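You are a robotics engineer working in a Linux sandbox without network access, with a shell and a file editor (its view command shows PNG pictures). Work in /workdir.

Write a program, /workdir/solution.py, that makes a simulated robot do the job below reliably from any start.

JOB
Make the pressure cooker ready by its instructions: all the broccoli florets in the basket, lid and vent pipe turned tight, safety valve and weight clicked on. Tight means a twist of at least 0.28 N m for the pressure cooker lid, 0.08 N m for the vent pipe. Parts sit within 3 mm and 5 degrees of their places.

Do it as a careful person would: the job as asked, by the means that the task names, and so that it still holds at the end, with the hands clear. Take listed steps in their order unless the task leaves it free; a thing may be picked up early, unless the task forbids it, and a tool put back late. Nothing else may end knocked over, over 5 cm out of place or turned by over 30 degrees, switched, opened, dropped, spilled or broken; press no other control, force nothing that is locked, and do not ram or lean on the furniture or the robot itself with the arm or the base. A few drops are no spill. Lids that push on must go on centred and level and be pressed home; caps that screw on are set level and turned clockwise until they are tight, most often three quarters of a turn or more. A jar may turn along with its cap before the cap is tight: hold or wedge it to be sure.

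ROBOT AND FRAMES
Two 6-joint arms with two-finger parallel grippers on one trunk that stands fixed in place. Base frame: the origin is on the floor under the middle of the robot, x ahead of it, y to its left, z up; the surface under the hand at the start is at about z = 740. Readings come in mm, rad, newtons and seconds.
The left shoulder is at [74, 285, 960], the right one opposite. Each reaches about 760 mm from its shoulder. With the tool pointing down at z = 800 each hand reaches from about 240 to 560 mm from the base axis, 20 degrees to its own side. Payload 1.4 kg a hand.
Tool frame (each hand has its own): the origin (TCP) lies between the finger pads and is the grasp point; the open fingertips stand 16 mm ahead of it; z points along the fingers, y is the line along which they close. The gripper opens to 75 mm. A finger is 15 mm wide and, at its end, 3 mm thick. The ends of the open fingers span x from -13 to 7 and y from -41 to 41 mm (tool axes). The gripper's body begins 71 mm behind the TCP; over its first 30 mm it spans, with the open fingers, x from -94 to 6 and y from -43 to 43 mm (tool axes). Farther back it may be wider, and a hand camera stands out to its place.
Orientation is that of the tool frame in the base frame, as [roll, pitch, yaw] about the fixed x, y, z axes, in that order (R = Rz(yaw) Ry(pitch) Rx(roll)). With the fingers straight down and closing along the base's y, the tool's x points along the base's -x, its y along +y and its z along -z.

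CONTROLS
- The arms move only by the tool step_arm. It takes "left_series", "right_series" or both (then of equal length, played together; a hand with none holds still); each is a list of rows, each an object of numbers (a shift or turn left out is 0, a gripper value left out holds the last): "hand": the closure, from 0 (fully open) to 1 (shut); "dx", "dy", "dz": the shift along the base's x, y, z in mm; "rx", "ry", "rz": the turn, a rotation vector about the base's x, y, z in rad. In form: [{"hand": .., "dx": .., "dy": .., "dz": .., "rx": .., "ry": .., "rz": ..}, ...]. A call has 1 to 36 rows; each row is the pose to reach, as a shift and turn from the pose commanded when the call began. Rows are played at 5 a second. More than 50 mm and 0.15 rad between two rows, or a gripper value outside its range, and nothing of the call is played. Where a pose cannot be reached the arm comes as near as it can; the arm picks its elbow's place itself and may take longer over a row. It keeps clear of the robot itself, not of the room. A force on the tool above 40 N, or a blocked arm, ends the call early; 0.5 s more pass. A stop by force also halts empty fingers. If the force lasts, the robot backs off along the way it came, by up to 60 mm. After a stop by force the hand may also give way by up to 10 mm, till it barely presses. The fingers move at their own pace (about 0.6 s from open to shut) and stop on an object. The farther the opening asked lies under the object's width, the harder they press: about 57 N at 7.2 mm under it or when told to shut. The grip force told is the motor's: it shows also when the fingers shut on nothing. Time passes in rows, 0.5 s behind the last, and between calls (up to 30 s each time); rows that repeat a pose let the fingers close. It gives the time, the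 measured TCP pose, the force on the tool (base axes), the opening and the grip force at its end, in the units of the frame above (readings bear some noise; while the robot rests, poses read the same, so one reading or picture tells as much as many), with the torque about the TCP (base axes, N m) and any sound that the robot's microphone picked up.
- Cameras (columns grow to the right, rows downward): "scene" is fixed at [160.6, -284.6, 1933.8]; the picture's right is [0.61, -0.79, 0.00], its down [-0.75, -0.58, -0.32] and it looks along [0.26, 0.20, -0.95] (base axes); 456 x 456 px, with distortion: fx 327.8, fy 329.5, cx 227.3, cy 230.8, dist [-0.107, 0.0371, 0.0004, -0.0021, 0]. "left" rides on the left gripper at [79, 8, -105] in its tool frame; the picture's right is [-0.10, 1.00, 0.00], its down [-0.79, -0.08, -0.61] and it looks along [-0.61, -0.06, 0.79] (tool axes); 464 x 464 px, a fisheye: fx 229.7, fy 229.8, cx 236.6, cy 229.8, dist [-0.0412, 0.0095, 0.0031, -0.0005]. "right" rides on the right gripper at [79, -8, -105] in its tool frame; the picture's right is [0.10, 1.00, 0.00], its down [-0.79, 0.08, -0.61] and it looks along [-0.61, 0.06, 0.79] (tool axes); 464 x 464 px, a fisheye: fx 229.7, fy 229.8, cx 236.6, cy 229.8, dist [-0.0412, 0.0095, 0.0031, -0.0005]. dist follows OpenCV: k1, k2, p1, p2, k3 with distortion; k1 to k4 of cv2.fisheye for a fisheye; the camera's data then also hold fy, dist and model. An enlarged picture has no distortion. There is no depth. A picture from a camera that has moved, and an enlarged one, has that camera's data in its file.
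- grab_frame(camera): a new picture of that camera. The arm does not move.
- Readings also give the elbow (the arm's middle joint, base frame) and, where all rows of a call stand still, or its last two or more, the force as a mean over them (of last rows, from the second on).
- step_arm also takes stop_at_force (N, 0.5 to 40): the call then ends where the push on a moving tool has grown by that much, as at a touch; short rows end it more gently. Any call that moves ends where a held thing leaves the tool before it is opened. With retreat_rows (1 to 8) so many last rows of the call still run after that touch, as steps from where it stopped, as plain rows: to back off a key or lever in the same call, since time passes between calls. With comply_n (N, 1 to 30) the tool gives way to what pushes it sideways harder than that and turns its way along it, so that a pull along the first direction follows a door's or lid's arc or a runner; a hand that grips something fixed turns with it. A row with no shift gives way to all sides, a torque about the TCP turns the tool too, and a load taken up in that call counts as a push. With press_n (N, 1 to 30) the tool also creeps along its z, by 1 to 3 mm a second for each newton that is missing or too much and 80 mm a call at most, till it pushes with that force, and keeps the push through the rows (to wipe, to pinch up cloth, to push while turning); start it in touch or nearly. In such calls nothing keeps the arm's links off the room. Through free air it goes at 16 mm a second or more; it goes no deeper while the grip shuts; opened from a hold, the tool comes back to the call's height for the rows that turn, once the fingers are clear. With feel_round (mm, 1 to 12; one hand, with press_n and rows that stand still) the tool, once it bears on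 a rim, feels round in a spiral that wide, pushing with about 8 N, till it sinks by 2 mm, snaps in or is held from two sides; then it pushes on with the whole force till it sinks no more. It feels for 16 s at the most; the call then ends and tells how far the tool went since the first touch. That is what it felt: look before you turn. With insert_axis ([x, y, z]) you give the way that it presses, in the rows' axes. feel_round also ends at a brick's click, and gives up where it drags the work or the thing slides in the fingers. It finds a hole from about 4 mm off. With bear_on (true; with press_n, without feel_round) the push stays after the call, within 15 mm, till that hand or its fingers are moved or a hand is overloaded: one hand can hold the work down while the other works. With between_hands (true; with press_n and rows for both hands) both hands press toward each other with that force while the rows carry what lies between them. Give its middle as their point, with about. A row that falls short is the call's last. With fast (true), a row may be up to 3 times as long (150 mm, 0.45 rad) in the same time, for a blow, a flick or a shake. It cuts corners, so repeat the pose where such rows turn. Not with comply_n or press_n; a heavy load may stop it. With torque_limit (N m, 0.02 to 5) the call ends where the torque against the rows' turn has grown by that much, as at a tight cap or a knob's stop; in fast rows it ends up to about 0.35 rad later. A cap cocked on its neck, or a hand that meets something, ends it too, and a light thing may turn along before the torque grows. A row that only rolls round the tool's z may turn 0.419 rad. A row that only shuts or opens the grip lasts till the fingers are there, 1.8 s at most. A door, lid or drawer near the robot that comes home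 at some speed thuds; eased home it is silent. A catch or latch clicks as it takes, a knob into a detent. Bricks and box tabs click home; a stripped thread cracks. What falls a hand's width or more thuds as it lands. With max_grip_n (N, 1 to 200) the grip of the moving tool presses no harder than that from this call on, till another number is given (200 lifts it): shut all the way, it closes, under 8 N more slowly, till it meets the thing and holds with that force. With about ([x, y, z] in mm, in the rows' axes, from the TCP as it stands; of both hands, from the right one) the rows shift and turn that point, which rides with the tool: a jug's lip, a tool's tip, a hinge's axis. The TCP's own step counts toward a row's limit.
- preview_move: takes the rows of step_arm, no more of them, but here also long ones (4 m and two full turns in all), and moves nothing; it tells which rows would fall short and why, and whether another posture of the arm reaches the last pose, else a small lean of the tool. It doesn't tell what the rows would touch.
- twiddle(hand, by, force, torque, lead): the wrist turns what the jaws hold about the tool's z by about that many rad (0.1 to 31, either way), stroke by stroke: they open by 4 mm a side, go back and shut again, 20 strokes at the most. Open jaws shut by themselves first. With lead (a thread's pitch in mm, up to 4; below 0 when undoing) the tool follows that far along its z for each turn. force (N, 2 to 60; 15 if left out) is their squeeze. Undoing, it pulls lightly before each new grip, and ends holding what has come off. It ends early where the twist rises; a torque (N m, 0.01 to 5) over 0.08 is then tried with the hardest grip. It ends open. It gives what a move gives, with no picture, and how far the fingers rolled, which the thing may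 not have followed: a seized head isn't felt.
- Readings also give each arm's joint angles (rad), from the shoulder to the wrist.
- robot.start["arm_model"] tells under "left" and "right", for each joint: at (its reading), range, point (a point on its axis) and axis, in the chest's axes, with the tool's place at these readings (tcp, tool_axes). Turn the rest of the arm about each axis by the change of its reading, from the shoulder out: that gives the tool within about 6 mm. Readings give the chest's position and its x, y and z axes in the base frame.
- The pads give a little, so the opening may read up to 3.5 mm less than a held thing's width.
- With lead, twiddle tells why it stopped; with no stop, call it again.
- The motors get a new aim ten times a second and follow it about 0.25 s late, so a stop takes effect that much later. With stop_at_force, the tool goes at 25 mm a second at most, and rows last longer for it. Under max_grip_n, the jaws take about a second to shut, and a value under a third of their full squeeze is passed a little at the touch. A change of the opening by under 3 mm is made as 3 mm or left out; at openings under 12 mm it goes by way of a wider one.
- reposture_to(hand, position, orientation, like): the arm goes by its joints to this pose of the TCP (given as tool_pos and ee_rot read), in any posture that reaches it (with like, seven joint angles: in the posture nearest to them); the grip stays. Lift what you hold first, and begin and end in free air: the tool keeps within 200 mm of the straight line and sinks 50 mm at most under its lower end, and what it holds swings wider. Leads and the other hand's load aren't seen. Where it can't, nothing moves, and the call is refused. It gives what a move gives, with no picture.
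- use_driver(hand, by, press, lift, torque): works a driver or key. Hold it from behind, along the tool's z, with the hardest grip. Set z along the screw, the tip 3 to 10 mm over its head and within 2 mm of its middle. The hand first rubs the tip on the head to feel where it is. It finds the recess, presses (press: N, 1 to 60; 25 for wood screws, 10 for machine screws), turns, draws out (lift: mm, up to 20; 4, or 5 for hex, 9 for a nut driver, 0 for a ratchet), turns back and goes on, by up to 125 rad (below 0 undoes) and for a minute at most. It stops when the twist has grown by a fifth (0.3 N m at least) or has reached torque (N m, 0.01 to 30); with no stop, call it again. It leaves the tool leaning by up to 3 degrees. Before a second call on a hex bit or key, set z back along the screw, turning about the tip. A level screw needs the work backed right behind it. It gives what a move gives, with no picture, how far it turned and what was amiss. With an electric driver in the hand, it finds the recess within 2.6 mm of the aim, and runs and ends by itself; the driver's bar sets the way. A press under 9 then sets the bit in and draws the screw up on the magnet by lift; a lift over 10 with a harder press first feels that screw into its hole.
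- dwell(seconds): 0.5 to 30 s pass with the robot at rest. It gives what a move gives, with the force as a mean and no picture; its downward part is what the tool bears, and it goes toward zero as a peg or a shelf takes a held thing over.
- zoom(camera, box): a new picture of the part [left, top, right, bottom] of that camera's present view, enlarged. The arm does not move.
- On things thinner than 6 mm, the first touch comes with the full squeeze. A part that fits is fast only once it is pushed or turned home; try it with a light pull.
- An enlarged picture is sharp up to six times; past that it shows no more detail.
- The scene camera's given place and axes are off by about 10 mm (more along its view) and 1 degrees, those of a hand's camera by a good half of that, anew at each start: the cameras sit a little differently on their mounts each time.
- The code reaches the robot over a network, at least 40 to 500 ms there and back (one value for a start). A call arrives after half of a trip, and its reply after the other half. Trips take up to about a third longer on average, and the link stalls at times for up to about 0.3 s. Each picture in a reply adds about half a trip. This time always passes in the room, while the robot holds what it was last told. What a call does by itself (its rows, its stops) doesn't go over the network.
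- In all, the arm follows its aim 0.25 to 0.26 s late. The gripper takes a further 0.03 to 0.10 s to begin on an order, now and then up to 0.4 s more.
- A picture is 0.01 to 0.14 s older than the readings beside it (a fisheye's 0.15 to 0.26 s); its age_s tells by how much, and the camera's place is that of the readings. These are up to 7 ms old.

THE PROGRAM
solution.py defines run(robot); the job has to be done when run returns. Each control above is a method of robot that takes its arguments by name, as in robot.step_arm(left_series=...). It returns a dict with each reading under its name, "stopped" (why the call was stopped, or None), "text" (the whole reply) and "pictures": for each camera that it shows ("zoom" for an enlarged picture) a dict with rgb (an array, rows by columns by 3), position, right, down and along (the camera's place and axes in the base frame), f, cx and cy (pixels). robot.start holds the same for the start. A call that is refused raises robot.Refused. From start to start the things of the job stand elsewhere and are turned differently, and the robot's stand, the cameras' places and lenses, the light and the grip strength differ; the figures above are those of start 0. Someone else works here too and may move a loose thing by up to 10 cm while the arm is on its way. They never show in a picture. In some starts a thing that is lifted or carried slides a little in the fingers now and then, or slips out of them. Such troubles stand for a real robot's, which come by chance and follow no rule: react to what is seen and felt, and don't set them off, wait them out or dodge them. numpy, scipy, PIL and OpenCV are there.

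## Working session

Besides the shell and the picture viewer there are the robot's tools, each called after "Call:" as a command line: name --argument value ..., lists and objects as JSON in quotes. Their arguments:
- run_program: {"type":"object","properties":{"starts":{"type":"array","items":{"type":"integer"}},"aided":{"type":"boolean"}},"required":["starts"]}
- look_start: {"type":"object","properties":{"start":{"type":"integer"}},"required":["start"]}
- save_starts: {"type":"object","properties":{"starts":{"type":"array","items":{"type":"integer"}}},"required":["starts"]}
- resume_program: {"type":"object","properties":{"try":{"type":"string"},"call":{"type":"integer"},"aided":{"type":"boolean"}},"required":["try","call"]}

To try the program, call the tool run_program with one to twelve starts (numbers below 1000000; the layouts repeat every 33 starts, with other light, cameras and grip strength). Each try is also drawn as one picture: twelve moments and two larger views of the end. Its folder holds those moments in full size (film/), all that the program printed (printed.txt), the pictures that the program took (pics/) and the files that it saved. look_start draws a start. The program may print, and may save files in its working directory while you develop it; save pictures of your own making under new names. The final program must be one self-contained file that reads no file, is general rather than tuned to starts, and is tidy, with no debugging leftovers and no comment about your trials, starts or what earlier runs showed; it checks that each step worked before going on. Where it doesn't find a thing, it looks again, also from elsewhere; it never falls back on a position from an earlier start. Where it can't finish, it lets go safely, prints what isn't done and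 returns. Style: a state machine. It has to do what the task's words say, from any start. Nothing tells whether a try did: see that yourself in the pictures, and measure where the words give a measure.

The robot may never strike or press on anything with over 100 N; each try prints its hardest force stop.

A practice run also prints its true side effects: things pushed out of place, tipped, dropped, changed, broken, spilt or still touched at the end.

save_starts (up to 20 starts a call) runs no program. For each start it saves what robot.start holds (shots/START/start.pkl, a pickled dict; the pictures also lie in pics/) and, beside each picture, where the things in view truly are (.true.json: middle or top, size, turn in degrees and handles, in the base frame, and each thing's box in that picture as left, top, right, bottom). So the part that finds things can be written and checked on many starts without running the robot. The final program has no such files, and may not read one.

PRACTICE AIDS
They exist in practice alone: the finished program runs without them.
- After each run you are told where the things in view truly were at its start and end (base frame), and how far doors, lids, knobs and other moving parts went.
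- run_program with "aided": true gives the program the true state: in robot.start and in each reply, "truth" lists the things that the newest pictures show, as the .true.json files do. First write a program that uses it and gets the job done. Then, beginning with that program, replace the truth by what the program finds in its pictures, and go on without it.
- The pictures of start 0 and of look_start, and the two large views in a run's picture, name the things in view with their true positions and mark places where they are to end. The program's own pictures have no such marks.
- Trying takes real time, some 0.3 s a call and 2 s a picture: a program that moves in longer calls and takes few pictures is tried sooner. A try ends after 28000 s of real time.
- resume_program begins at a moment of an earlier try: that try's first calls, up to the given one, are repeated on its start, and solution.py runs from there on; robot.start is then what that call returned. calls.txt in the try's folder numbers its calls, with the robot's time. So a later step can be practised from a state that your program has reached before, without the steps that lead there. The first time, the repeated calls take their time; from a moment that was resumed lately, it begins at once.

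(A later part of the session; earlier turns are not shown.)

```bash
cd /workdir && wc -l dev/src/*.py && ls runs | tail -20
```

```text
    20 dev/src/00_head.py
   115 dev/src/10_geom.py
   113 dev/src/20_kin.py
    94 dev/src/30_view.py
   191 dev/src/35_fit.py
    90 dev/src/40_parts.py
   327 dev/src/45_things.py
   227 dev/src/50_arm.py
    54 dev/src/55_calib.py
   204 dev/src/57_search.py
   135 dev/src/60_plan.py
   281 dev/src/70_bench.py
   471 dev/src/80_job.py
  2322 total
008_start5
008_start6
009_start0
010_start0
011_start0
012_start0
013_start0
014_start0
015_start5
016_start5
017_start0
017_start11
017_start2
017_start8
018_start11
019_start11
020_start1
020_start11
020_start2
020_start6
```

```bash
cd /workdir && cat dev/src/00_head.py dev/src/10_geom.py dev/src/20_kin.py dev/src/30_view.py dev/src/35_fit.py
```

```text
"""Assemble the pressure cooker by its instruction card, as a state machine.

The arms' readings are some degrees off, so every fine move is steered by the hand camera:
models of the parts are fitted to its pictures and the hand moves relative to what it sees.
Lengths are in mm, angles in rad, poses are 4 x 4 matrices in the base frame.
"""
import collections
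import contextlib
import copy
import functools
import re

import cv2
import numpy as np
from scipy import ndimage
from scipy.spatial.transform import Rotation

rad = np.radians
TABLE = 740.0
UP = np.array([0.0, 0.0, 1.0])


# ---------------------------------------------------------------- geometry

class Trouble(Exception):
    """A step did not work out."""


def norm(v):
    return float(np.linalg.norm(v))


def unit(v):
    v = np.asarray(v, float)
    return v / (np.linalg.norm(v, axis=-1, keepdims=True) + 1e-12)


def wrap(angle):
    return (angle + np.pi) % (2 * np.pi) - np.pi


def heading(v):
    return float(np.arctan2(v[1], v[0]))


def toward(angle):
    return np.array([np.cos(angle), np.sin(angle), 0.0])


def turn(vector):
    return cv2.Rodrigues(np.asarray(vector, float))[0]


def turn_vector(matrix):
    return Rotation.from_matrix(matrix).as_rotvec()


def turn_onto(a, b):
    """The shortest turn that takes direction a to direction b."""
    axis = np.cross(a, b)
    return turn(unit(axis) * np.arctan2(norm(axis), np.dot(a, b)))


def pose(place, axes=None):
    result = np.eye(4)
    result[:3, 3] = place
    if axes is not None:
        result[:3, :3] = axes
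    return result


def inverse(frame):
    return pose(-frame[:3, :3].T @ frame[:3, 3], frame[:3, :3].T)


def spun(frame, angles):
    """The frame turned about its own z by each of the angles."""
    return frame @ np.array([pose(np.zeros(3), turn(angle * UP)) for angle in angles])


def apply(frame, points):
    return np.asarray(points, float) @ frame[:3, :3].T + frame[:3, 3]


def shifted(frame, shift):
    return pose(frame[:3, 3] + shift, frame[:3, :3])


def raised(frame, height):
    return pose(height * UP) @ frame


def backed(tool, distance):
    return tool @ pose(-distance * UP)


def turned(frame, matrix, about=None):
    """The frame turned by a matrix in the base's axes, about a point or its own origin."""
    about = frame[:3, 3] if about is None else about
    return pose(about + matrix @ (frame[:3, 3] - about), matrix @ frame[:3, :3])


def blend(a, b, share):
    matrix = turn(share * turn_vector(b[:3, :3] @ a[:3, :3].T))
    return pose(a[:3, 3] + share * (b[:3, 3] - a[:3, 3]), matrix @ a[:3, :3])


def gap(a, b):
    """Distance and angle between two poses."""
    return norm(a[:3, 3] - b[:3, 3]), norm(turn_vector(a[:3, :3] @ b[:3, :3].T))


def levelled(frame, axis=UP):
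    """The frame with its z turned onto the axis."""
    return turned(frame, turn_onto(frame[:3, 2], axis))


def tilt_of(frame):
    return float(np.arccos(np.clip(frame[2, 2], -1, 1)))


def flat_distance(a, b):
    return norm(np.subtract(a[:2], b[:2]))


def tool_axes(yaw, lean=0.0, lean_to=None):
    """Fingers down with the camera looking toward yaw, then leaning to point toward lean_to."""
    lean_to = yaw if lean_to is None else lean_to
    return turn(lean * toward(lean_to - np.pi / 2)) @ turn(yaw * UP) @ np.diag([-1.0, 1.0, -1.0])


def circle(radius, height=0.0, count=24, centre=(0.0, 0.0)):
    angle = np.arange(count) * 2 * np.pi / count
    return np.stack([centre[0] + radius * np.cos(angle), centre[1] + radius * np.sin(angle),
                     np.full(count, float(height))], 1)


# ---------------------------------------------------------------- the arm's reach and the hand's shape

UPPER_ARM, FOREARM, FOREARM_BEND, SHOULDER_OUT = 264.0, 252.2, 0.240, 20.0
WRIST_DROP, HAND_LENGTH, HAND_CRANK = 73.9, 166.4, 45.0
FINGERTIP = 16.0
FULL_OPENING = 75.0
FOREARM_BALLS = np.tile([52.0, 0.0], (6, 1))


class Reach:
    """Where one arm can put its tool. A posture is azimuth, radius, height, pitch, side lean and roll."""

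    def __init__(self, foot):
        self.foot = np.array(foot, float)

    def distance(self, place):
        return flat_distance(place, self.foot)

    def bearing(self, place):
        return heading(np.subtract(place[:2], self.foot[:2]))

    def posture(self, tools):
        cross = tools[..., :3, :] @ [-HAND_CRANK, 0, -HAND_LENGTH, 1] - self.foot
        azimuth = np.arctan2(cross[..., 1], cross[..., 0])
        cos, sin = np.cos(azimuth), np.sin(azimuth)
        x, z = [(cos * tools[..., 0, k] + sin * tools[..., 1, k], cos * tools[..., 1, k] - sin * tools[..., 0, k],
                 tools[..., 2, k]) for k in (0, 2)]
        pitch, side = np.arctan2(z[0], -z[2]), np.arcsin(np.clip(z[1], -1, 1))
        ahead, over = np.cos(pitch) * x[0] + np.sin(pitch) * x[2], np.cos(pitch) * x[2] - np.sin(pitch) * x[0]
        roll = np.arctan2(-np.cos(side) * x[1] - np.sin(side) * over, -ahead)
        return np.array([azimuth, np.hypot(cross[..., 0], cross[..., 1]), cross[..., 2], pitch, side, roll])

    def tool(self, posture):
        azimuth, radius, height, pitch, side, roll = posture
        axes = turn(azimuth * UP) @ turn([0, -pitch, 0]) @ turn([side, 0, 0]) @ tool_axes(roll)
        cross = self.foot + radius * toward(azimuth) + height * UP
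        return pose(cross + axes @ [HAND_CRANK, 0, HAND_LENGTH], axes)

    @staticmethod
    def fold(radius, height, pitch):
        """The wrist's place out from and over the shoulder, the upper arm's angle and the elbow's bend."""
        out = radius - WRIST_DROP * np.sin(pitch) - SHOULDER_OUT
        up = height + WRIST_DROP * np.cos(pitch)
        cosine = (out ** 2 + up ** 2 - UPPER_ARM ** 2 - FOREARM ** 2) / (2 * UPPER_ARM * FOREARM)
        bend = np.arccos(np.clip(cosine, -1, 1))
        shoulder = np.arctan2(out, up) - np.arctan2(FOREARM * np.sin(bend), UPPER_ARM + FOREARM * np.cos(bend))
        return out, up, shoulder, bend

    def joints(self, tool):
        """A point on each joint's axis, and the axis."""
        azimuth, radius, height, pitch, _, _ = self.posture(tool)
        out, up, shoulder, _ = self.fold(radius, height, pitch)
        ahead, across = toward(azimuth), toward(azimuth + np.pi / 2)
        root = self.foot + SHOULDER_OUT * ahead
        cross = self.foot + radius * ahead + height * UP
        return [(self.foot, UP), (root, across),
                (root + UPPER_ARM * (np.sin(shoulder) * ahead + np.cos(shoulder) * UP), across),
                (root + out * ahead + up * UP, across),
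                (cross, np.cos(pitch) * ahead + np.sin(pitch) * UP), (cross, tool[:3, 2])]

    def forearm(self, tools):
        """The middles of the balls that fill the forearm, from the wrist to the elbow."""
        azimuth, radius, height, pitch, _, _ = self.posture(tools)[..., None]
        out, up, shoulder, _ = self.fold(radius, height, pitch)
        shares = np.linspace(0, 1, len(FOREARM_BALLS))
        out = SHOULDER_OUT + out + shares * (UPPER_ARM * np.sin(shoulder) - out)
        up = up + shares * (UPPER_ARM * np.cos(shoulder) - up)
        return self.foot + np.stack([out * np.cos(azimuth), out * np.sin(azimuth), up], -1)

    def slack(self, tools):
        """How far the poses are inside the arm's limits, in mm (a hundredth of a rad counts as one)."""
        _, radius, height, pitch, side, roll = self.posture(tools)
        out, up, shoulder, bend = self.fold(radius, height, pitch)
        elbow = bend + FOREARM_BEND
        wrist = np.pi - pitch - shoulder - elbow
        joints = np.min([2.95 - elbow, shoulder + 0.6, 1.51 - abs(wrist), 1.35 - abs(side), 1.96 - abs(roll)], 0)
        return np.min([UPPER_ARM + FOREARM - 7 - np.hypot(out, up), out - 110, 100 * joints], 0)


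def hand_shape(opening):
    """Balls (x, y, z, radius, allowance) in the tool frame that fill the fingers, the gripper's body and the camera.

    The allowance counts as clearance: the fingertips are placed better than the rest and have to come close.
    """
    balls = []
    for side in (-1, 1):
        for x, z, thick, radius in ((-2, 13, 3, 3), (2, 2, 5, 4), (-9, 2, 5, 4), (0, -16, 12, 6), (-17, -16, 10, 6),
                                    (-2, -38, 22, 9), (-38, -38, 16, 8), (-8, -60, 34, 10), (-45, -60, 30, 10),
                                    (-66, -56, 16, 8), (-86, -70, 20, 9)):
            balls.append((x, side * (opening / 2 + max(thick - radius, radius / 2)), z, radius))
        balls += [(x, side * 32, -88, 13) for x in (-6, -44, -82)]
    balls += [(-44, 0, -120, 32), (-44, 0, -166, 34), (-90, 0, -180, 40), (-44, 0, -230, 45)]
    balls += [(x, 0, -135 + 0.16 * (x + 16), 8) for x in (0, 20, 40, 60)] + [(88, 0, -116, 26)]
    balls = np.array(balls, float)
    return np.column_stack([balls, np.clip(0.15 * (balls[:, 2] + 30), 0, 6)])


def fingertips(opening):
    """The foremost corners of the fingers in the tool frame."""
    return np.array([(x, side * (opening / 2 + 1), z) for x, z in ((6.8, 16.8), (-4.6, 16.7), (-19, 0)) for side in (-1, 1)])


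def hand_blocks(opening):
    """Convex blocks in the tool frame that cover what the hand camera sees of its own hand."""
    tip = [(7, 0, 17), (8, 2, 15), (8.5, 6.5, -13.5), (8.5, 0, -13.5), (-5, 0, 17), (-19, 0, 0), (-31, 0, -13.5)]
    root = [(8.5, 6.5, -13.5), (8.5, 0, -13.5), (-31, 0, -13.5), (9.5, 22.5, -52), (10, 26, -68), (10, 0, -68),
            (-44, 0, -29.5), (-90, 0, -68), (-90, 20, -68)]
    blocks = [(np.array(block) + [0, opening / 2, 0]) * [1, side, 1] for block in (tip, root) for side in (-1, 1)]
    for xs, ys, zs in (((-94, 10), (-50, 50), (-105, -60)), ((-76, -10), (-34, 34), (-190, -100))):
        blocks.append(np.array([(x, y, z) for x in xs for y in ys for z in zs], float))
    return blocks


# ---------------------------------------------------------------- pictures

class View:
    """One picture of a hand camera, with the camera's and the tool's pose at that moment."""

    def __init__(self, picture, arm):
        self.rgb = np.asarray(picture["rgb"])
        self.size = self.rgb.shape[0]
        self.focal = np.array([picture["f"], picture.get("fy", picture["f"])], float)
        self.centre = np.array([picture["cx"], picture["cy"]], float)
        self.fisheye = np.array(picture["dist"], float) if picture.get("model") == "fisheye" else None
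        self.arm, self.reading, self.opening = arm, arm.reading, arm.opening
        self.aim()

    def aim(self):
        """Take the poses from the arm's present calibration."""
        self.tool = self.arm.actual(self.reading)
        self.camera = self.arm.camera(self.tool)
        self.eye = self.camera[:3, 3]

    def spread(self, angle):
        square = angle * angle
        k = self.fisheye
        return 1 + square * (k[0] + square * (k[1] + square * (k[2] + square * k[3])))

    def project(self, points):
        local = (np.asarray(points, float) - self.eye) @ self.camera[:3, :3]
        if self.fisheye is None:
            flat = local[..., :2] / np.maximum(local[..., 2:], 1.0)
        else:
            off = np.linalg.norm(local[..., :2], axis=-1, keepdims=True) + 1e-9
            angle = np.arctan2(off, local[..., 2:])
            flat = local[..., :2] / off * angle * self.spread(angle)
        return flat * self.focal + self.centre

    def rays(self, pixels):
        flat = (np.asarray(pixels, float) - self.centre) / self.focal
        if self.fisheye is None:
            local = np.concatenate([flat, np.ones_like(flat[..., :1])], -1)
        else:
            off = np.linalg.norm(flat, axis=-1, keepdims=True) + 1e-9
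            angle = off
            for _ in range(6):
                angle = off / self.spread(angle)
            local = np.concatenate([flat / off * np.sin(angle), np.cos(angle)], -1)
        return unit(local) @ self.camera[:3, :3].T

    def on_level(self, pixels, height):
        rays = self.rays(pixels)
        return self.eye + rays * (height - self.eye[2]) / np.minimum(rays[..., 2:], -1e-3)

    def sample(self, image, pixels):
        pixels = np.asarray(pixels, np.float32)
        flat = pixels.reshape(-1, pixels.shape[-2], 2)
        values = cv2.remap(image, flat[..., 0], flat[..., 1], cv2.INTER_LINEAR, borderMode=cv2.BORDER_REPLICATE)
        return values.reshape(pixels.shape[:-1] + image.shape[2:])

    def logs(self, blur):
        return np.log(cv2.GaussianBlur(self.rgb.astype(np.float32), (0, 0), blur) + 8)

    def covered(self, bodies):
        """The pixels that convex bodies, given by their corners, take up."""
        mask = np.zeros((self.size, self.size), np.uint8)
        for corners in bodies:
            pixels = np.clip(self.project(corners), -20000, 20000)
            cv2.fillConvexPoly(mask, cv2.convexHull(np.round(pixels).astype(np.int32)), 1)
        return mask > 0

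    def past(self, *things):
        """The same picture without the parts that those things hide."""
        view = copy.copy(self)
        view.clear = self.clear * ~self.covered([body for thing in things for body in thing.solids()])
        return view

    def clear(self):
        """1 where the picture shows the room, 0 on the hand itself and outside the lens's circle."""
        shares = np.linspace(0, 1, 5)[:, None, None, None]
        blocks = [(block[:, None] + shares * (block - block[:, None])).reshape(-1, 3) for block in hand_blocks(self.opening)]
        mask = (~self.covered([apply(self.tool, block) for block in blocks])).astype(np.uint8)
        if self.fisheye is not None:
            rows, columns = np.indices(mask.shape)
            mask[np.hypot(columns - self.centre[0], rows - self.centre[1]) > 1.03 * self.focal[0]] = 0
        return cv2.erode(mask, np.ones((5, 5), np.uint8), borderType=cv2.BORDER_CONSTANT, borderValue=0)

    def shows(self, pixels):
        columns, rows = np.moveaxis(np.clip(np.round(pixels), 0, self.size - 1).astype(int), -1, 0)
        return self.clear[rows, columns] > 0

    def sharp(self):
        return self.logs(0.7 if self.focal[0] < 500 else 1.1)


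# ---------------------------------------------------------------- fitting edge models to pictures

# What changes in the logarithms of red, green and blue on leaving a thing across its edge.
ANY = (0.0, 0.0, 0.0)
GREY = (1.0, 0.0, -1.0)
DARK = (0.6, 0.3, 0.0)
LIGHT = (-0.33, -0.33, -0.33)
BLUE = (0.7, 0.0, -0.7)
RED = (-0.7, 0.7, 0.0)
BRASS = (0.0, -1.0, 1.0)


def edges(points, along, outward, colour, weight=1.0):
    """Rows of point, tangent, outward direction, colour change and weight, in a thing's own frame."""
    rows = np.empty((len(points), 13))
    rows[:, :3], rows[:, 3:6], rows[:, 6:9], rows[:, 9:12], rows[:, 12] = points, along, outward, colour, weight
    return rows


def rim(radius, height, colour, count=60, weight=1.0, centre=(0.0, 0.0)):
    outward = circle(1.0, 0.0, count)
    return edges(circle(radius, height, count, centre), np.cross(UP, outward), outward, colour, weight)


def wire(middles, along, thickness, eye, colour, weight=1.0):
    """Both flanks of a round wire, as seen from the eye."""
    side = unit(np.cross(along, middles - eye))
    return np.vstack([edges(middles + sign * thickness / 2 * side, along, sign * side, colour, weight)
                      for sign in (-1, 1)])


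def hoop(radius, height, thickness, eye, colour, count=60, weight=1.0):
    along = np.cross(UP, circle(1.0, 0.0, count))
    return wire(circle(radius, height, count), along, thickness, eye, colour, weight)


def turned_body(profile, centre=(0.0, 0.0), count=48):
    return np.vstack([circle(radius, height, count, centre) for radius, height in profile])


def as_seen(points, eye, toward_point):
    """The points on a picture plane across the line of sight."""
    local = (points - eye) @ turn_onto(UP, unit(toward_point - eye))
    return (1000 * local[:, :2] / np.maximum(local[:, 2:], 1.0)).astype(np.float32)


def outline(body, eye, colour, count=48, weight=1.0):
    """The outline of a convex body, given by its corners, as seen from the eye."""
    middle = body.mean(0)
    flat = as_seen(body, eye, middle)
    order = cv2.convexHull(flat, returnPoints=False)[:, 0]
    order = np.r_[order, order[0]]
    run = np.r_[0, np.cumsum(np.linalg.norm(np.diff(flat[order], axis=0), axis=1))]
    at = np.interp((np.arange(count) + 0.5) / count * run[-1], run, np.arange(len(order)))
    a, b = body[order[at.astype(int)]], body[order[at.astype(int) + 1]]
    points = a + (at % 1)[:, None] * (b - a)
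    return edges(points, unit(b - a), unit(points - middle), colour, weight)


def not_behind(rows, body, eye, margin=6.0):
    """The rows that a convex body does not cover."""
    middle = body.mean(0)
    hull = cv2.convexHull(as_seen(body, eye, middle))
    depth = [cv2.pointPolygonTest(hull, (float(x), float(y)), True) for x, y in as_seen(rows[:, :3], eye, middle)]
    return rows[np.array(depth) < -margin] if len(rows) else rows


def seen_through(rows, radius, height, eye):
    """The rows that show through a round opening."""
    share = (height - rows[:, 2:3]) / (eye[2] - rows[:, 2:3])
    return rows[np.linalg.norm(rows[:, :2] + share * (eye[:2] - rows[:, :2]), axis=1) < radius]


class Probe:
    """The picture's edges near a model's edges: where they lie across them, and how each shift moves the model."""

    def __init__(self, view, rows, frame, reach, pivot):
        points = apply(frame, rows[:, :3])
        pixels = view.project(points)
        slopes = np.stack([view.project(points + 0.1 * axis) - pixels for axis in np.eye(3)], 2) / 0.1
        along = unit(np.einsum("nij,nj->ni", slopes, rows[:, 3:6] @ frame[:3, :3].T))
        outward = np.einsum("nij,nj->ni", slopes, rows[:, 6:9] @ frame[:3, :3].T)
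        normal = along[:, ::-1] * [1, -1]
        normal *= np.where(np.sum(normal * outward, 1, keepdims=True) < 0, -1, 1)
        push = np.einsum("ni,nij->nj", normal, slopes)
        self.jacobian = np.hstack([push, np.cross(points - pivot, push)])
        self.weight = rows[:, 12] * view.shows(pixels)
        self.seen = self.weight.sum() / max(rows[:, 12].sum(), 1e-6)

        offsets = np.arange(-reach - 2, reach + 3)
        across = pixels[:, None] + offsets[:, None] * normal[:, None]
        values = sum(view.sample(view.sharp, across + step * along[:, None]) for step in (-1.5, 0, 1.5)) / 3
        change = values[:, 2:] - values[:, :-2]
        signed = np.einsum("nkc,nc->nk", change, rows[:, 9:12])
        response = np.where(rows[:, 9:12].any(1)[:, None], signed, np.linalg.norm(change, axis=2) * 0.45)
        before, middle, after = response[:, :-2], response[:, 1:-1], response[:, 2:]
        peaks = np.where((middle > before) & (middle >= after) & view.shows(across[:, 2:-2]), middle, 0)
        best = np.argsort(-peaks, 1)[:, :min(6, reach)]
        fine = 0.5 * (before - after) / np.minimum(before - 2 * middle + after, -1e-6)
        self.place = best - reach + np.clip(np.take_along_axis(fine, best, 1), -0.5, 0.5)
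        height = np.maximum(np.take_along_axis(peaks, best, 1) - 0.015, 0)
        self.strength = height / (height + 0.06)

    def match(self, change, width):
        return self.strength * np.exp(-0.5 * ((self.place - (self.jacobian @ change)[:, None]) / width) ** 2)

    def scores(self, changes, width):
        grid = np.arange(-60, 61)
        table = np.max(self.strength[:, None] * np.exp(-0.5 * ((self.place[:, None] - grid[:, None]) / width) ** 2), 2)
        columns = np.clip(np.round(self.jacobian @ changes.T).astype(int) + 60, 0, 120)
        return self.weight @ np.take_along_axis(table, columns, 1) / max(self.weight.sum(), 1e-6)


class Fit:
    """A pose with the mean strength of the edges that bear it out and the share of the model in view."""

    def __init__(self, frame, score, seen):
        self.frame, self.score, self.seen = frame, score, seen
        self.place = frame[:3, 3]


def leeway(across, up, tilt, yaw=0.01):
    """The inverse spread of a guess at a thing that stands on something."""
    return np.diag(np.array([across, across, up, tilt, tilt, yaw], float) ** -2)


def leeway_in_hand(tool, slide, swing):
    """The same for a thing between the fingers, which can slide along them and swing about their closing line."""
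    axes = np.kron(np.eye(2), tool[:3, :3])
    return axes @ np.diag(np.array([slide, 1.2, slide, min(swing, 0.03), swing, 0.03], float) ** -2) @ axes.T


def fit(view, model, guess, information, search=0.0, height=0.0):
    """Fit model(eye) from a guess that has some leeway.

    search is the width in mm over which other starting points are tried; height is that of the pivot.
    """

    def probe(frame, reach):
        rows = model(apply(inverse(frame), view.eye))
        return Probe(view, rows, frame, reach, apply(frame, height * UP))

    def moved(frame, change):
        return shifted(turned(frame, turn(change[3:]), apply(frame, height * UP)), change[:3])

    def offset(frame):
        return np.r_[apply(frame, height * UP) - apply(guess, height * UP),
                     turn_vector(frame[:3, :3] @ guess[:3, :3].T)]

    def refine(frame, widths):
        for width in widths:
            edge, change, off = probe(frame, int(3 * width) + 3), np.zeros(6), offset(frame)
            for _ in range(5):
                match = edge.match(change, width)
                mass = match.sum(1) + 1e-9
                weight = 0.3 * edge.weight * match.max(1) * mass / (mass + 0.1) / width ** 2
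                wanted = np.sum(match * edge.place, 1) / mass
                normal = edge.jacobian.T * weight
                change = np.linalg.solve(normal @ edge.jacobian + information,
                                         normal @ wanted - information @ off)
            frame = moved(frame, change)
        return Fit(frame, edge.weight @ edge.match(change, 1.0).max(1) / max(edge.weight.sum(), 1e-6), edge.seen)

    def scanned(depth):
        """The best starting points at one distance from the eye."""
        frame = shifted(guess, depth * sight[:, 2])
        scale = norm(view.project(pivot + depth * sight[:, 2] + sight[:, 0]) - view.project(pivot))
        reach = int(np.clip(search * scale, 4, 45))
        steps = np.arange(-reach, reach + 1, 1.5) / scale
        grid = np.stack(np.meshgrid(steps, steps, [0.0], indexing="ij"), -1)[:, :, 0] @ sight.T
        changes = np.concatenate([grid, 0 * grid], -1)
        edge = probe(frame, reach + 6)
        scores = edge.scores(changes.reshape(-1, 6), 1.8).reshape(grid.shape[:2]) * min(1, 3 * edge.seen)
        tops = np.argwhere(scores == ndimage.maximum_filter(scores, 5))
        return [(scores[i, j], moved(frame, changes[i, j])) for i, j in tops]

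    starts = [guess]
    if search:
        pivot = apply(guess, height * UP)
        sight = turn_onto(UP, unit(pivot - view.eye))
        pixels = view.project(apply(guess, model(apply(inverse(guess), view.eye))[:, :3]))
        step = 3.0 * norm(pivot - view.eye) / np.linalg.norm(pixels - pixels.mean(0), axis=1).mean()
        count = int(np.clip(round(2 / np.sqrt(information[2, 2]) / step), 0, 7))
        found = sum((scanned(k * step) for k in range(-count, count + 1)), [])
        starts += [frame for _, frame in sorted(found, key=lambda one: -one[0])[:6]]
    rough = [refine(start, (3.0, 2.0, 1.3)) for start in starts]
    best = max(rough, key=lambda one: one.score * one.seen ** 0.25
               - 0.004 * offset(one.frame) @ information @ offset(one.frame))
    return refine(best.frame, (1.0, 0.8))
```

```bash
cd /workdir && cat dev/src/40_parts.py dev/src/45_things.py
```

```text
# ---------------------------------------------------------------- the parts' shapes (origin under the middle, z up)

def finger_edges(opening):
    corners = np.array([(6.6, 0.0, 16.9), (8.1, 1.7, 14.0), (8.7, 6.4, -13.4), (9.5, 21.8, -51.7),
                        (-4.6, 0.0, 16.7), (-19.2, 0.0, 0.0), (-34.0, 0.1, -17.6)])
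    rows = []
    for side in (-1, 1):
        points = (corners + [0, opening / 2, 0]) * [1, side, 1]
        for a, b, count, weight, outward in ((0, 1, 4, 3, UP), (1, 2, 14, 1, (0, side, 0)), (2, 3, 24, 1, (0, side, 0)),
                                             (0, 4, 4, 1, (0, -side, 0)), (4, 5, 8, 1, (0, -side, 0)),
                                             (5, 6, 10, 1, (0, -side, 0))):
            share = (np.arange(count)[:, None] + 0.5) / count
            rows.append(edges(points[a] + share * (points[b] - points[a]), unit(points[b] - points[a]), outward,
                              (0.8, 0.2, -0.3), weight))
    return np.vstack(rows)


def rounded(radius, low, high, edge):
    """The profile of a cylinder whose upper edge is rounded."""
    return [(radius, low), (radius, high - edge), (radius - 0.29 * edge, high - 0.29 * edge), (radius - edge, high)]


VALVE_CAP = turned_body([(7.8, 7.1), (8.65, 7.45)] + rounded(9, 8.3, 20, 1.2))
PIPE_NUT = turned_body([(9.81, 0), (9.81, 12)], count=6)
PIPE_TUBE = turned_body([(4.45, 12), (4.45, 32)], count=32)
WEIGHT_CAP = turned_body([(15, 18), (15, 20)])
WEIGHT_KNOB = turned_body(rounded(9, 25, 33, 2))
WEIGHT_BODY = turned_body([(14.5, 0), (15, 0.5), (15, 18)])
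STUD, SOCKET = np.array([52.4, 0.0, 35.3]), np.array([-52.4, 0.0, 34.5])
STUD_BODY = turned_body([(4, -9.5), (4, -1), (3, 0)])
SOCKET_BODY = turned_body([(11.5, -9.5), (11.5, -0.5), (11, 0)])
LID_KNOB = turned_body([(22, 36), (22, 56)])
BASKET_KNOB = turned_body([(9, 56), (9, 73)], count=24)


def valve_edges(eye):
    return outline(VALVE_CAP, eye, RED)


def pipe_edges(eye):
    return np.vstack([not_behind(outline(PIPE_NUT, eye, BRASS), PIPE_TUBE, eye),
                      not_behind(outline(PIPE_TUBE, eye, BRASS, 40), PIPE_NUT, eye)])


def weight_edges(eye):
    return np.vstack([not_behind(outline(WEIGHT_CAP, eye, ANY), WEIGHT_KNOB, eye),
                      not_behind(outline(WEIGHT_KNOB, eye, ANY, 40), WEIGHT_CAP, eye, 0),
                      not_behind(outline(WEIGHT_BODY, eye, ANY, weight=0.5), WEIGHT_CAP, eye),
                      outline(WEIGHT_KNOB, eye, ANY, 32, 0.5)])


def lid_edges(eye):
    return np.vstack([not_behind(rim(97.2, 14, GREY, 90), LID_KNOB, eye), rim(21, 55, ANY, 30)])


def far_lid_edges(eye):
    return np.vstack([not_behind(rim(97.2, 14, GREY, 90), LID_KNOB, eye), outline(LID_KNOB, eye, DARK)])


def stud_edges(eye):
    return np.vstack([outline(STUD_BODY, eye, ANY, 40), rim(3, 0, ANY, 24)])


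def socket_edges(eye):
    return np.vstack([outline(SOCKET_BODY, eye, ANY), rim(7, 0, ANY, 30), rim(5.4, -1.7, (0.3, 0.3, 0.3), 30)])


def pot_edges(eye):
    return np.vstack([rim(92, 113.5, GREY), rim(77, 110, ANY)])


def trivet_edges(eye):
    return np.vstack([hoop(70.5, 23, 4, eye, ANY), rim(11, 25, ANY, 16)])


def basket_edges(eye):
    return np.vstack([rim(73, 40, GREY), rim(70, 40, ANY)])


def seated_basket_edges(eye):
    return np.vstack([rim(72.4, 40, LIGHT), outline(BASKET_KNOB, eye, DARK, 16)])


def ring_edges(eye):
    rows = hoop(83.6, 4.5, 5, eye, BLUE)
    outward = unit(rows[:, :3] * [1, 1, 0])
    rows[:, :3] += 1.5 * np.sign(np.sum(rows[:, 6:9] * outward, 1, keepdims=True)) * outward + 2 * np.sign(rows[:, 8:9]) * UP
    return rows


# ---------------------------------------------------------------- the things and how each is seen and held

SOLID = -1000.0
STEEL, WOOD, RUBBER = (-0.9, -0.24), (-0.3, 1.0), (-3.0, -0.75)
ALL_ROUND = rad(np.arange(0, 360, 10))
LYING = turn([0, np.pi / 2, 0]) @ turn([0, 0, np.pi / 6])


def grip(point, depth, lean, yaw=0.0):
    """The tool's pose when it pinches the point that far ahead of the TCP. Leaning forward raises its heel."""
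    axes = tool_axes(rad(yaw), rad(lean))
    return pose(point - depth * axes[:, 2], axes)


def is_lying(frame):
    return tilt_of(frame) > rad(45)


class Thing:
    """A part, and where it was last seen. Its frame has the origin under its middle and z up.

    posts are upright tubes (x, y, inner and outer radius, top) that stand for it in planning.
    Its edges are fitted about the point at the pivot's height. The fingers open to "opening" to take it and to
    "release" to let go, and read a "width" while they hold it.
    """
    name, radius, top, pivot = "", 0.0, 0.0, 0.0
    width, opening, release, squeeze = (0.0, 0.0), FULL_OPENING, FULL_OPENING, 60.0
    leans, fitting_lean = (0, 10, -10, 20, -20, 30, -30, 38, 45), 90
    symmetry = ALL_ROUND
    small, flank, bands, edges, least_score, tilting = False, None, None, None, 0.4, 0.02

    def __init__(self):
        self.frame, self.level, self.mark, self.fitted = None, TABLE, object(), False
        self.wound, self.clicked = 0.0, False

    @property
    def place(self):
        return self.frame[:3, 3]

    @property
    def middle(self):
        return apply(self.frame, self.pivot * UP)

    @property
    def bottom(self):
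        """The height of what it rests on."""
        return self.place[2] - (self.flank if self.flank and is_lying(self.frame) else 0)

    def posts(self):
        return [(0, 0, SOLID, self.radius, self.top)]

    def obstacles(self):
        if is_lying(self.frame):
            return np.array([[*apply(self.frame, self.top / 2 * UP)[:2], SOLID, np.hypot(self.radius, self.top / 2),
                              self.level + 2 * self.radius]])
        posts = np.array(self.posts(), float)
        posts[:, :2] = apply(self.frame, posts[:, :3] * [1, 1, 0])[:, :2]
        posts[:, 4] += self.place[2]
        return posts

    def balls(self):
        """Balls in the thing's frame that stand for it while it is carried."""
        if self.small:
            return np.array([[0, 0, self.top / 2, max(self.radius, self.top / 2), 0]])
        middles = np.vstack([circle(self.radius - 5, 5, 24), circle(self.radius / 2, 5, 8)])
        return np.column_stack([middles, np.tile([5.0, 0.0], (len(middles), 1))])

    def hull(self, margin=0.0):
        return apply(self.frame, turned_body([(self.radius + margin, 0), (self.radius + margin, self.top)], count=16))

    def solids(self):
        """Convex bodies that cover what the thing hides."""
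        return [self.hull(2.0)]

    def grips(self):
        """Grips in the thing's frame, what speaks against each, and whether it serves to put the thing in place."""
        return [(self.grip(lean), 0.0, abs(lean) <= self.fitting_lean) for lean in self.leans]

    def stances(self, frame):
        """The frames that a thing in this frame might as well have."""
        if is_lying(frame):
            return spun(frame, np.arctan2(frame[2, 1], frame[2, 0]) + np.array([0, np.pi]))
        return spun(frame, self.symmetry)

    def lying_frames(self, spot, count):
        """Frames of the thing on its side, with its middle over the spot."""
        return [pose(spot + self.flank * UP - self.top / 2 * toward(yaw), turn(yaw * UP) @ LYING)
                for yaw in np.arange(count) * 2 * np.pi / count]

    def rests(self, spot):
        """The frames in which the thing may be set down on a spot."""
        if self.flank and is_lying(self.frame):
            return [spot] + self.lying_frames(spot[:3, 3], 8)
        return spun(spot, np.arange(0, 2 * np.pi / len(self.symmetry) - 0.01, rad(40)))

    def find_turn(self, views, frame):
        return frame

    def measure(self, view, spread, model=None):
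        """The thing's frame by that picture, if it is within about that spread of where it was."""
        freedom = leeway(spread, min(spread / 2, 3 + spread / 4), self.tilting)
        found = fit(view, model or self.edges, self.frame, freedom, spread, self.pivot)
        if found.score > self.least_score and found.seen > 0.3:
            return found.frame

    def measure_in_pot(self, view, spread):
        return self.measure(view, spread)


def turn_by_contrast(views, frame, angles, inside, outside, colour):
    """The frame turned to where the points inside differ most from those outside in that colour."""
    frames, gains = spun(frame, angles), np.zeros(len(angles))
    for view in views:
        pixels = [view.project(np.array([apply(one, points) for one in frames])) for points in (inside, outside)]
        change = np.sum((view.sample(view.sharp, pixels[1]) - view.sample(view.sharp, pixels[0])) * colour, -1)
        gains += np.mean(np.clip(change, -0.3, 1.0) * view.shows(pixels[0]) * view.shows(pixels[1]), 1)
    return frames[np.argmax(ndimage.gaussian_filter1d(gains, 2, mode="wrap"))]


class Pot(Thing):
    name, radius, top, pivot = "pot", 92.0, 114.0, 112.0
    width, opening, release = (11.0, 24.0), 42.0, 42.0
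    bands = [(55, 112, *STEEL)]
    edges = staticmethod(pot_edges)

    def posts(self):
        return [(0, 0, 77, 92, 114)] + [(x, y, SOLID, 16, 87) for x in (-107, 107) for y in (-11, 11)]

    def hull(self, margin=0.0):
        handles = [(x, y, z) for x in (-124 - margin, 124 + margin) for y in (-26, 26) for z in (68, 88)]
        return np.vstack([super().hull(margin), apply(self.frame, handles)])

    def grips(self):
        brim = np.array([0, 84.5, 109])
        return [(turned(grip(brim, 2, lean, yaw), turn([rad(-skew), 0, 0]), brim), skew / 5, True)
                for lean in (0, 15, 30) for yaw in (0, 180) for skew in (0, 10, 20, 30, 38)]

    def find_turn(self, views, frame):
        inside = np.array([(x, y, 80) for x in (-114, -104, 104, 114) for y in (-20, -10, 0, 10, 20)], float)
        outside = inside @ turn(rad(45) * UP)
        return turn_by_contrast(views, frame, rad(np.arange(-90, 90, 3)), inside, outside, np.add(GREY, DARK))


class Trivet(Thing):
    name, radius, top, pivot = "trivet", 73.0, 25.0, 23.0
    width, opening, release = (0.8, 6.5), 20.0, 14.0
    symmetry = rad([0, 120, 240])
    bands = [(45, 23, *WOOD), (85, 23, *WOOD), (70.5, 23, -0.75, 0.2)]
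    edges = staticmethod(trivet_edges)

    def posts(self):
        return [(0, 0, SOLID, 11, 25), (0, 0, 68, 73, 25)]

    def solids(self):
        return []

    def grips(self):
        inward = [(grip([-26, 0, 21], 7, lean), 0.0, 0 < lean < 20) for lean in (10, 16, 4, 25, 35, 45, -15)]
        return inward + [(grip([-40, 0, 21], 7, lean, 180), 2.0, False) for lean in (0, 15, 30, 45)]

    def find_turn(self, views, frame):
        spokes = spun(np.eye(4), self.symmetry)
        inside, outside = (np.vstack([apply(spoke, [(-out, side, 24) for out in range(18, 62, 4) for side in sides])
                                      for spoke in spokes]) for sides in ((0, 0), (-7, 7)))
        return turn_by_contrast(views, frame, rad(np.arange(-60, 60, 1.0)), inside, outside, GREY)

    def measure(self, view, spread):
        frame = super().measure(view, spread)
        return frame if frame is None else self.find_turn([view], frame)


class Basket(Thing):
    name, radius, top, pivot = "basket", 73.0, 74.0, 40.0
    width, opening, release = (13.0, 22.0), 42.0, 32.0
    bands = [(50, 40, *STEEL), (85, 40, *WOOD)]
    edges = staticmethod(basket_edges)

    def posts(self):
        return [(0, 0, SOLID, 10, 74), (0, 0, 66, 73, 40)]

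    def grip(self, lean):
        return grip([0, 0, 65], 5, lean)

    def measure_in_pot(self, view, spread):
        return self.measure(view, spread, seated_basket_edges)


class Ring(Thing):
    name, radius, top, pivot = "ring", 87.0, 9.0, 4.5
    width, opening, release, squeeze = (3.0, 12.0), 26.0, 17.0, 25.0
    tilting = 0.06
    bands = [(83.5, 4.5, *RUBBER)]
    edges = staticmethod(ring_edges)

    def posts(self):
        return [(0, 0, 80, 87, 9)]

    def solids(self):
        hoops = np.stack([apply(self.frame, circle(radius, height, 36)) for radius in (78, 89) for height in (-1, 10)], 1)
        return np.concatenate([hoops, np.roll(hoops, 1, 0)], 1)

    def grips(self):
        return [(grip([0, 83.5, 4.5], 13.5 + lean / 15, lean, yaw), lean / 8, True)
                for lean in (0, 15, 30) for yaw in (0, 180)]


class Lid(Thing):
    name, radius, top, pivot = "lid", 98.0, 58.0, 14.0
    width, opening, release = (36.0, 49.0), 66.0, 60.0
    leans = (0, 10, -10, 20, 30, 38, 45, 52)
    bands = [(60, 24, *STEEL), (110, 14, *WOOD)]
    edges = staticmethod(lid_edges)

    def posts(self):
        return [(0, 0, SOLID, 23, 58), (0, 0, SOLID, 76, 25), (0, 0, SOLID, 98, 16)]

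    def grip(self, lean):
        return grip([0, 0, 47], 3, lean)

    def find_turn(self, views, frame):
        """By the socket: its dark hole, or the red valve in it."""
        inside, outside = (np.vstack([circle(hole, SOCKET[2], 12, SOCKET), circle(cap, 46, 12, SOCKET)])
                           for hole, cap in ((2.5, 4), (8.5, 17)))
        colours = np.repeat([(0.3, 0.3, 0.3), (-1.2, 1.2, 0)], 12, 0)
        return turn_by_contrast(views, frame, rad(np.arange(0, 360, 1.0)), inside, outside, colours)


class FarLid(Lid):
    """The lid beyond the reach of a proper grip. The hand lies on its side and nips the near edge of the knob."""
    width, opening, release, squeeze = (17.0, 33.0), 36.0, 38.0, 12.0
    edges = staticmethod(far_lid_edges)

    def grips(self):
        sideways = [tool_axes(rad(roll), rad(lean), 0.0) for lean in (58, 64, 70, 74) for roll in (-90, 90)]
        return [(pose([-13, 0, 30] + axes @ [0, np.sign(axes[2, 1]) * self.opening / 2, -FINGERTIP], axes), 0.0, False)
                for axes in sideways]


class Floret(Thing):
    """It lies on its side, with the origin under its head and x pointing away from its stem."""
    name, radius, top, pivot, small = "floret", 30.0, 41.0, 21.0, True
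    width, opening, release, squeeze = (24.0, 58.0), 68.0, 58.0, 4.0
    symmetry = [0.0]
    area = (500, 3200)

    @staticmethod
    def coloured(tint):
        return (tint[..., 0] < -0.36) & (tint[..., 1] > 0.1)

    def posts(self):
        return [(0, 0, SOLID, 14, 41), (0, 12, SOLID, 12, 35), (0, -12, SOLID, 12, 35), (-26, 0, SOLID, 11, 28)]

    def measure(self, view, spread):
        patches = blobs(view, self, self.level + self.pivot)
        place, pixels = min(patches, key=lambda one: flat_distance(one[0], self.place), default=(None, None))
        if place is not None and flat_distance(place, self.place) < 2 * spread + 10:
            light = view.sharp[pixels[:, 1].astype(int), pixels[:, 0].astype(int), 1]
            stem = light > np.mean(np.percentile(light, [30, 95]))
            points = view.on_level(pixels, self.level + self.pivot)
            head = points[~stem].mean(0)
            return pose([*head[:2], self.level], turn(heading(head - points[stem].mean(0)) * UP))

    def grips(self):
        return [(grip([0, 0, 20], 7, lean, yaw), 8 * abs(np.sin(rad(yaw))) ** 1.5, True)
                for lean in (0, 12, -12, 25, 40) for yaw in (0, 20, -20, 40, -40, 180, 155, -155)]


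class Fitting(Thing):
    """A small part that goes onto the lid upright, and may be found lying on its flank."""
    small, fitting_lean = True, 0
    leans = (0, 15, -15, 30, 40, 45, 50, 55, -35, -40, -45, -50, 75, -75, 90, -90)

    def measure(self, view, spread):
        guesses = [self.frame]
        if not self.fitted:
            patches = [place for place, _ in blobs(view, self, self.level + self.flank)]
            spot = np.r_[min(patches, key=lambda one: flat_distance(one, self.place), default=self.place)[:2], self.level]
            guesses, spread = [pose(spot), pose(spot, turn(rad(30) * UP))] + self.lying_frames(spot, 12), 7
        fits = [fit(view, self.edges, guess, leeway(spread, 3 + spread / 4, 0.025, 0.2), spread, self.pivot) for guess in guesses]
        found = max(fits, key=lambda one: one.score)
        if found.score > self.least_score and found.seen > 0.3:
            return found.frame


class Valve(Fitting):
    name, radius, top, pivot, flank = "safety valve", 9.0, 20.0, 14.0, 9.0
    width, opening, release = (14.0, 20.5), 38.0, 30.0
    area = (170, 700)
    edges = staticmethod(valve_edges)

    @staticmethod
    def coloured(tint):
        return tint[..., 0] > 0.42

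    def grip(self, lean):
        return grip([0, 0, 14], 11.5 + abs(lean) / 50, lean)


class Weight(Fitting):
    name, radius, top, pivot, flank = "weight", 15.0, 33.0, 22.0, 15.0
    width, opening, release = (26.0, 32.5), 50.0, 42.0
    area = (330, 1500)
    edges = staticmethod(weight_edges)

    @staticmethod
    def coloured(tint):
        warmth = tint[..., 0] + tint[..., 1]
        return (warmth < -0.15) & (warmth + 0.4 * tint[..., 2] < -0.42) & (tint[..., 2] < -0.25) & (tint[..., 0] > -0.4)

    def grip(self, lean):
        return grip([0, 0, 13], 8, lean)


class Pipe(Fitting):
    name, radius, top, pivot, flank = "vent pipe", 10.0, 32.0, 12.0, 8.5
    width, opening, release = (5.0, 21.0), 32.0, 24.0
    area = (130, 800)
    edges = staticmethod(pipe_edges)

    @staticmethod
    def coloured(tint):
        return (tint[..., 1] > 0.31) & (np.abs(tint[..., 0]) < 0.25)

    def grip(self, lean):
        return grip([0, 0, 24], 8 + abs(lean) / 20, lean)
```

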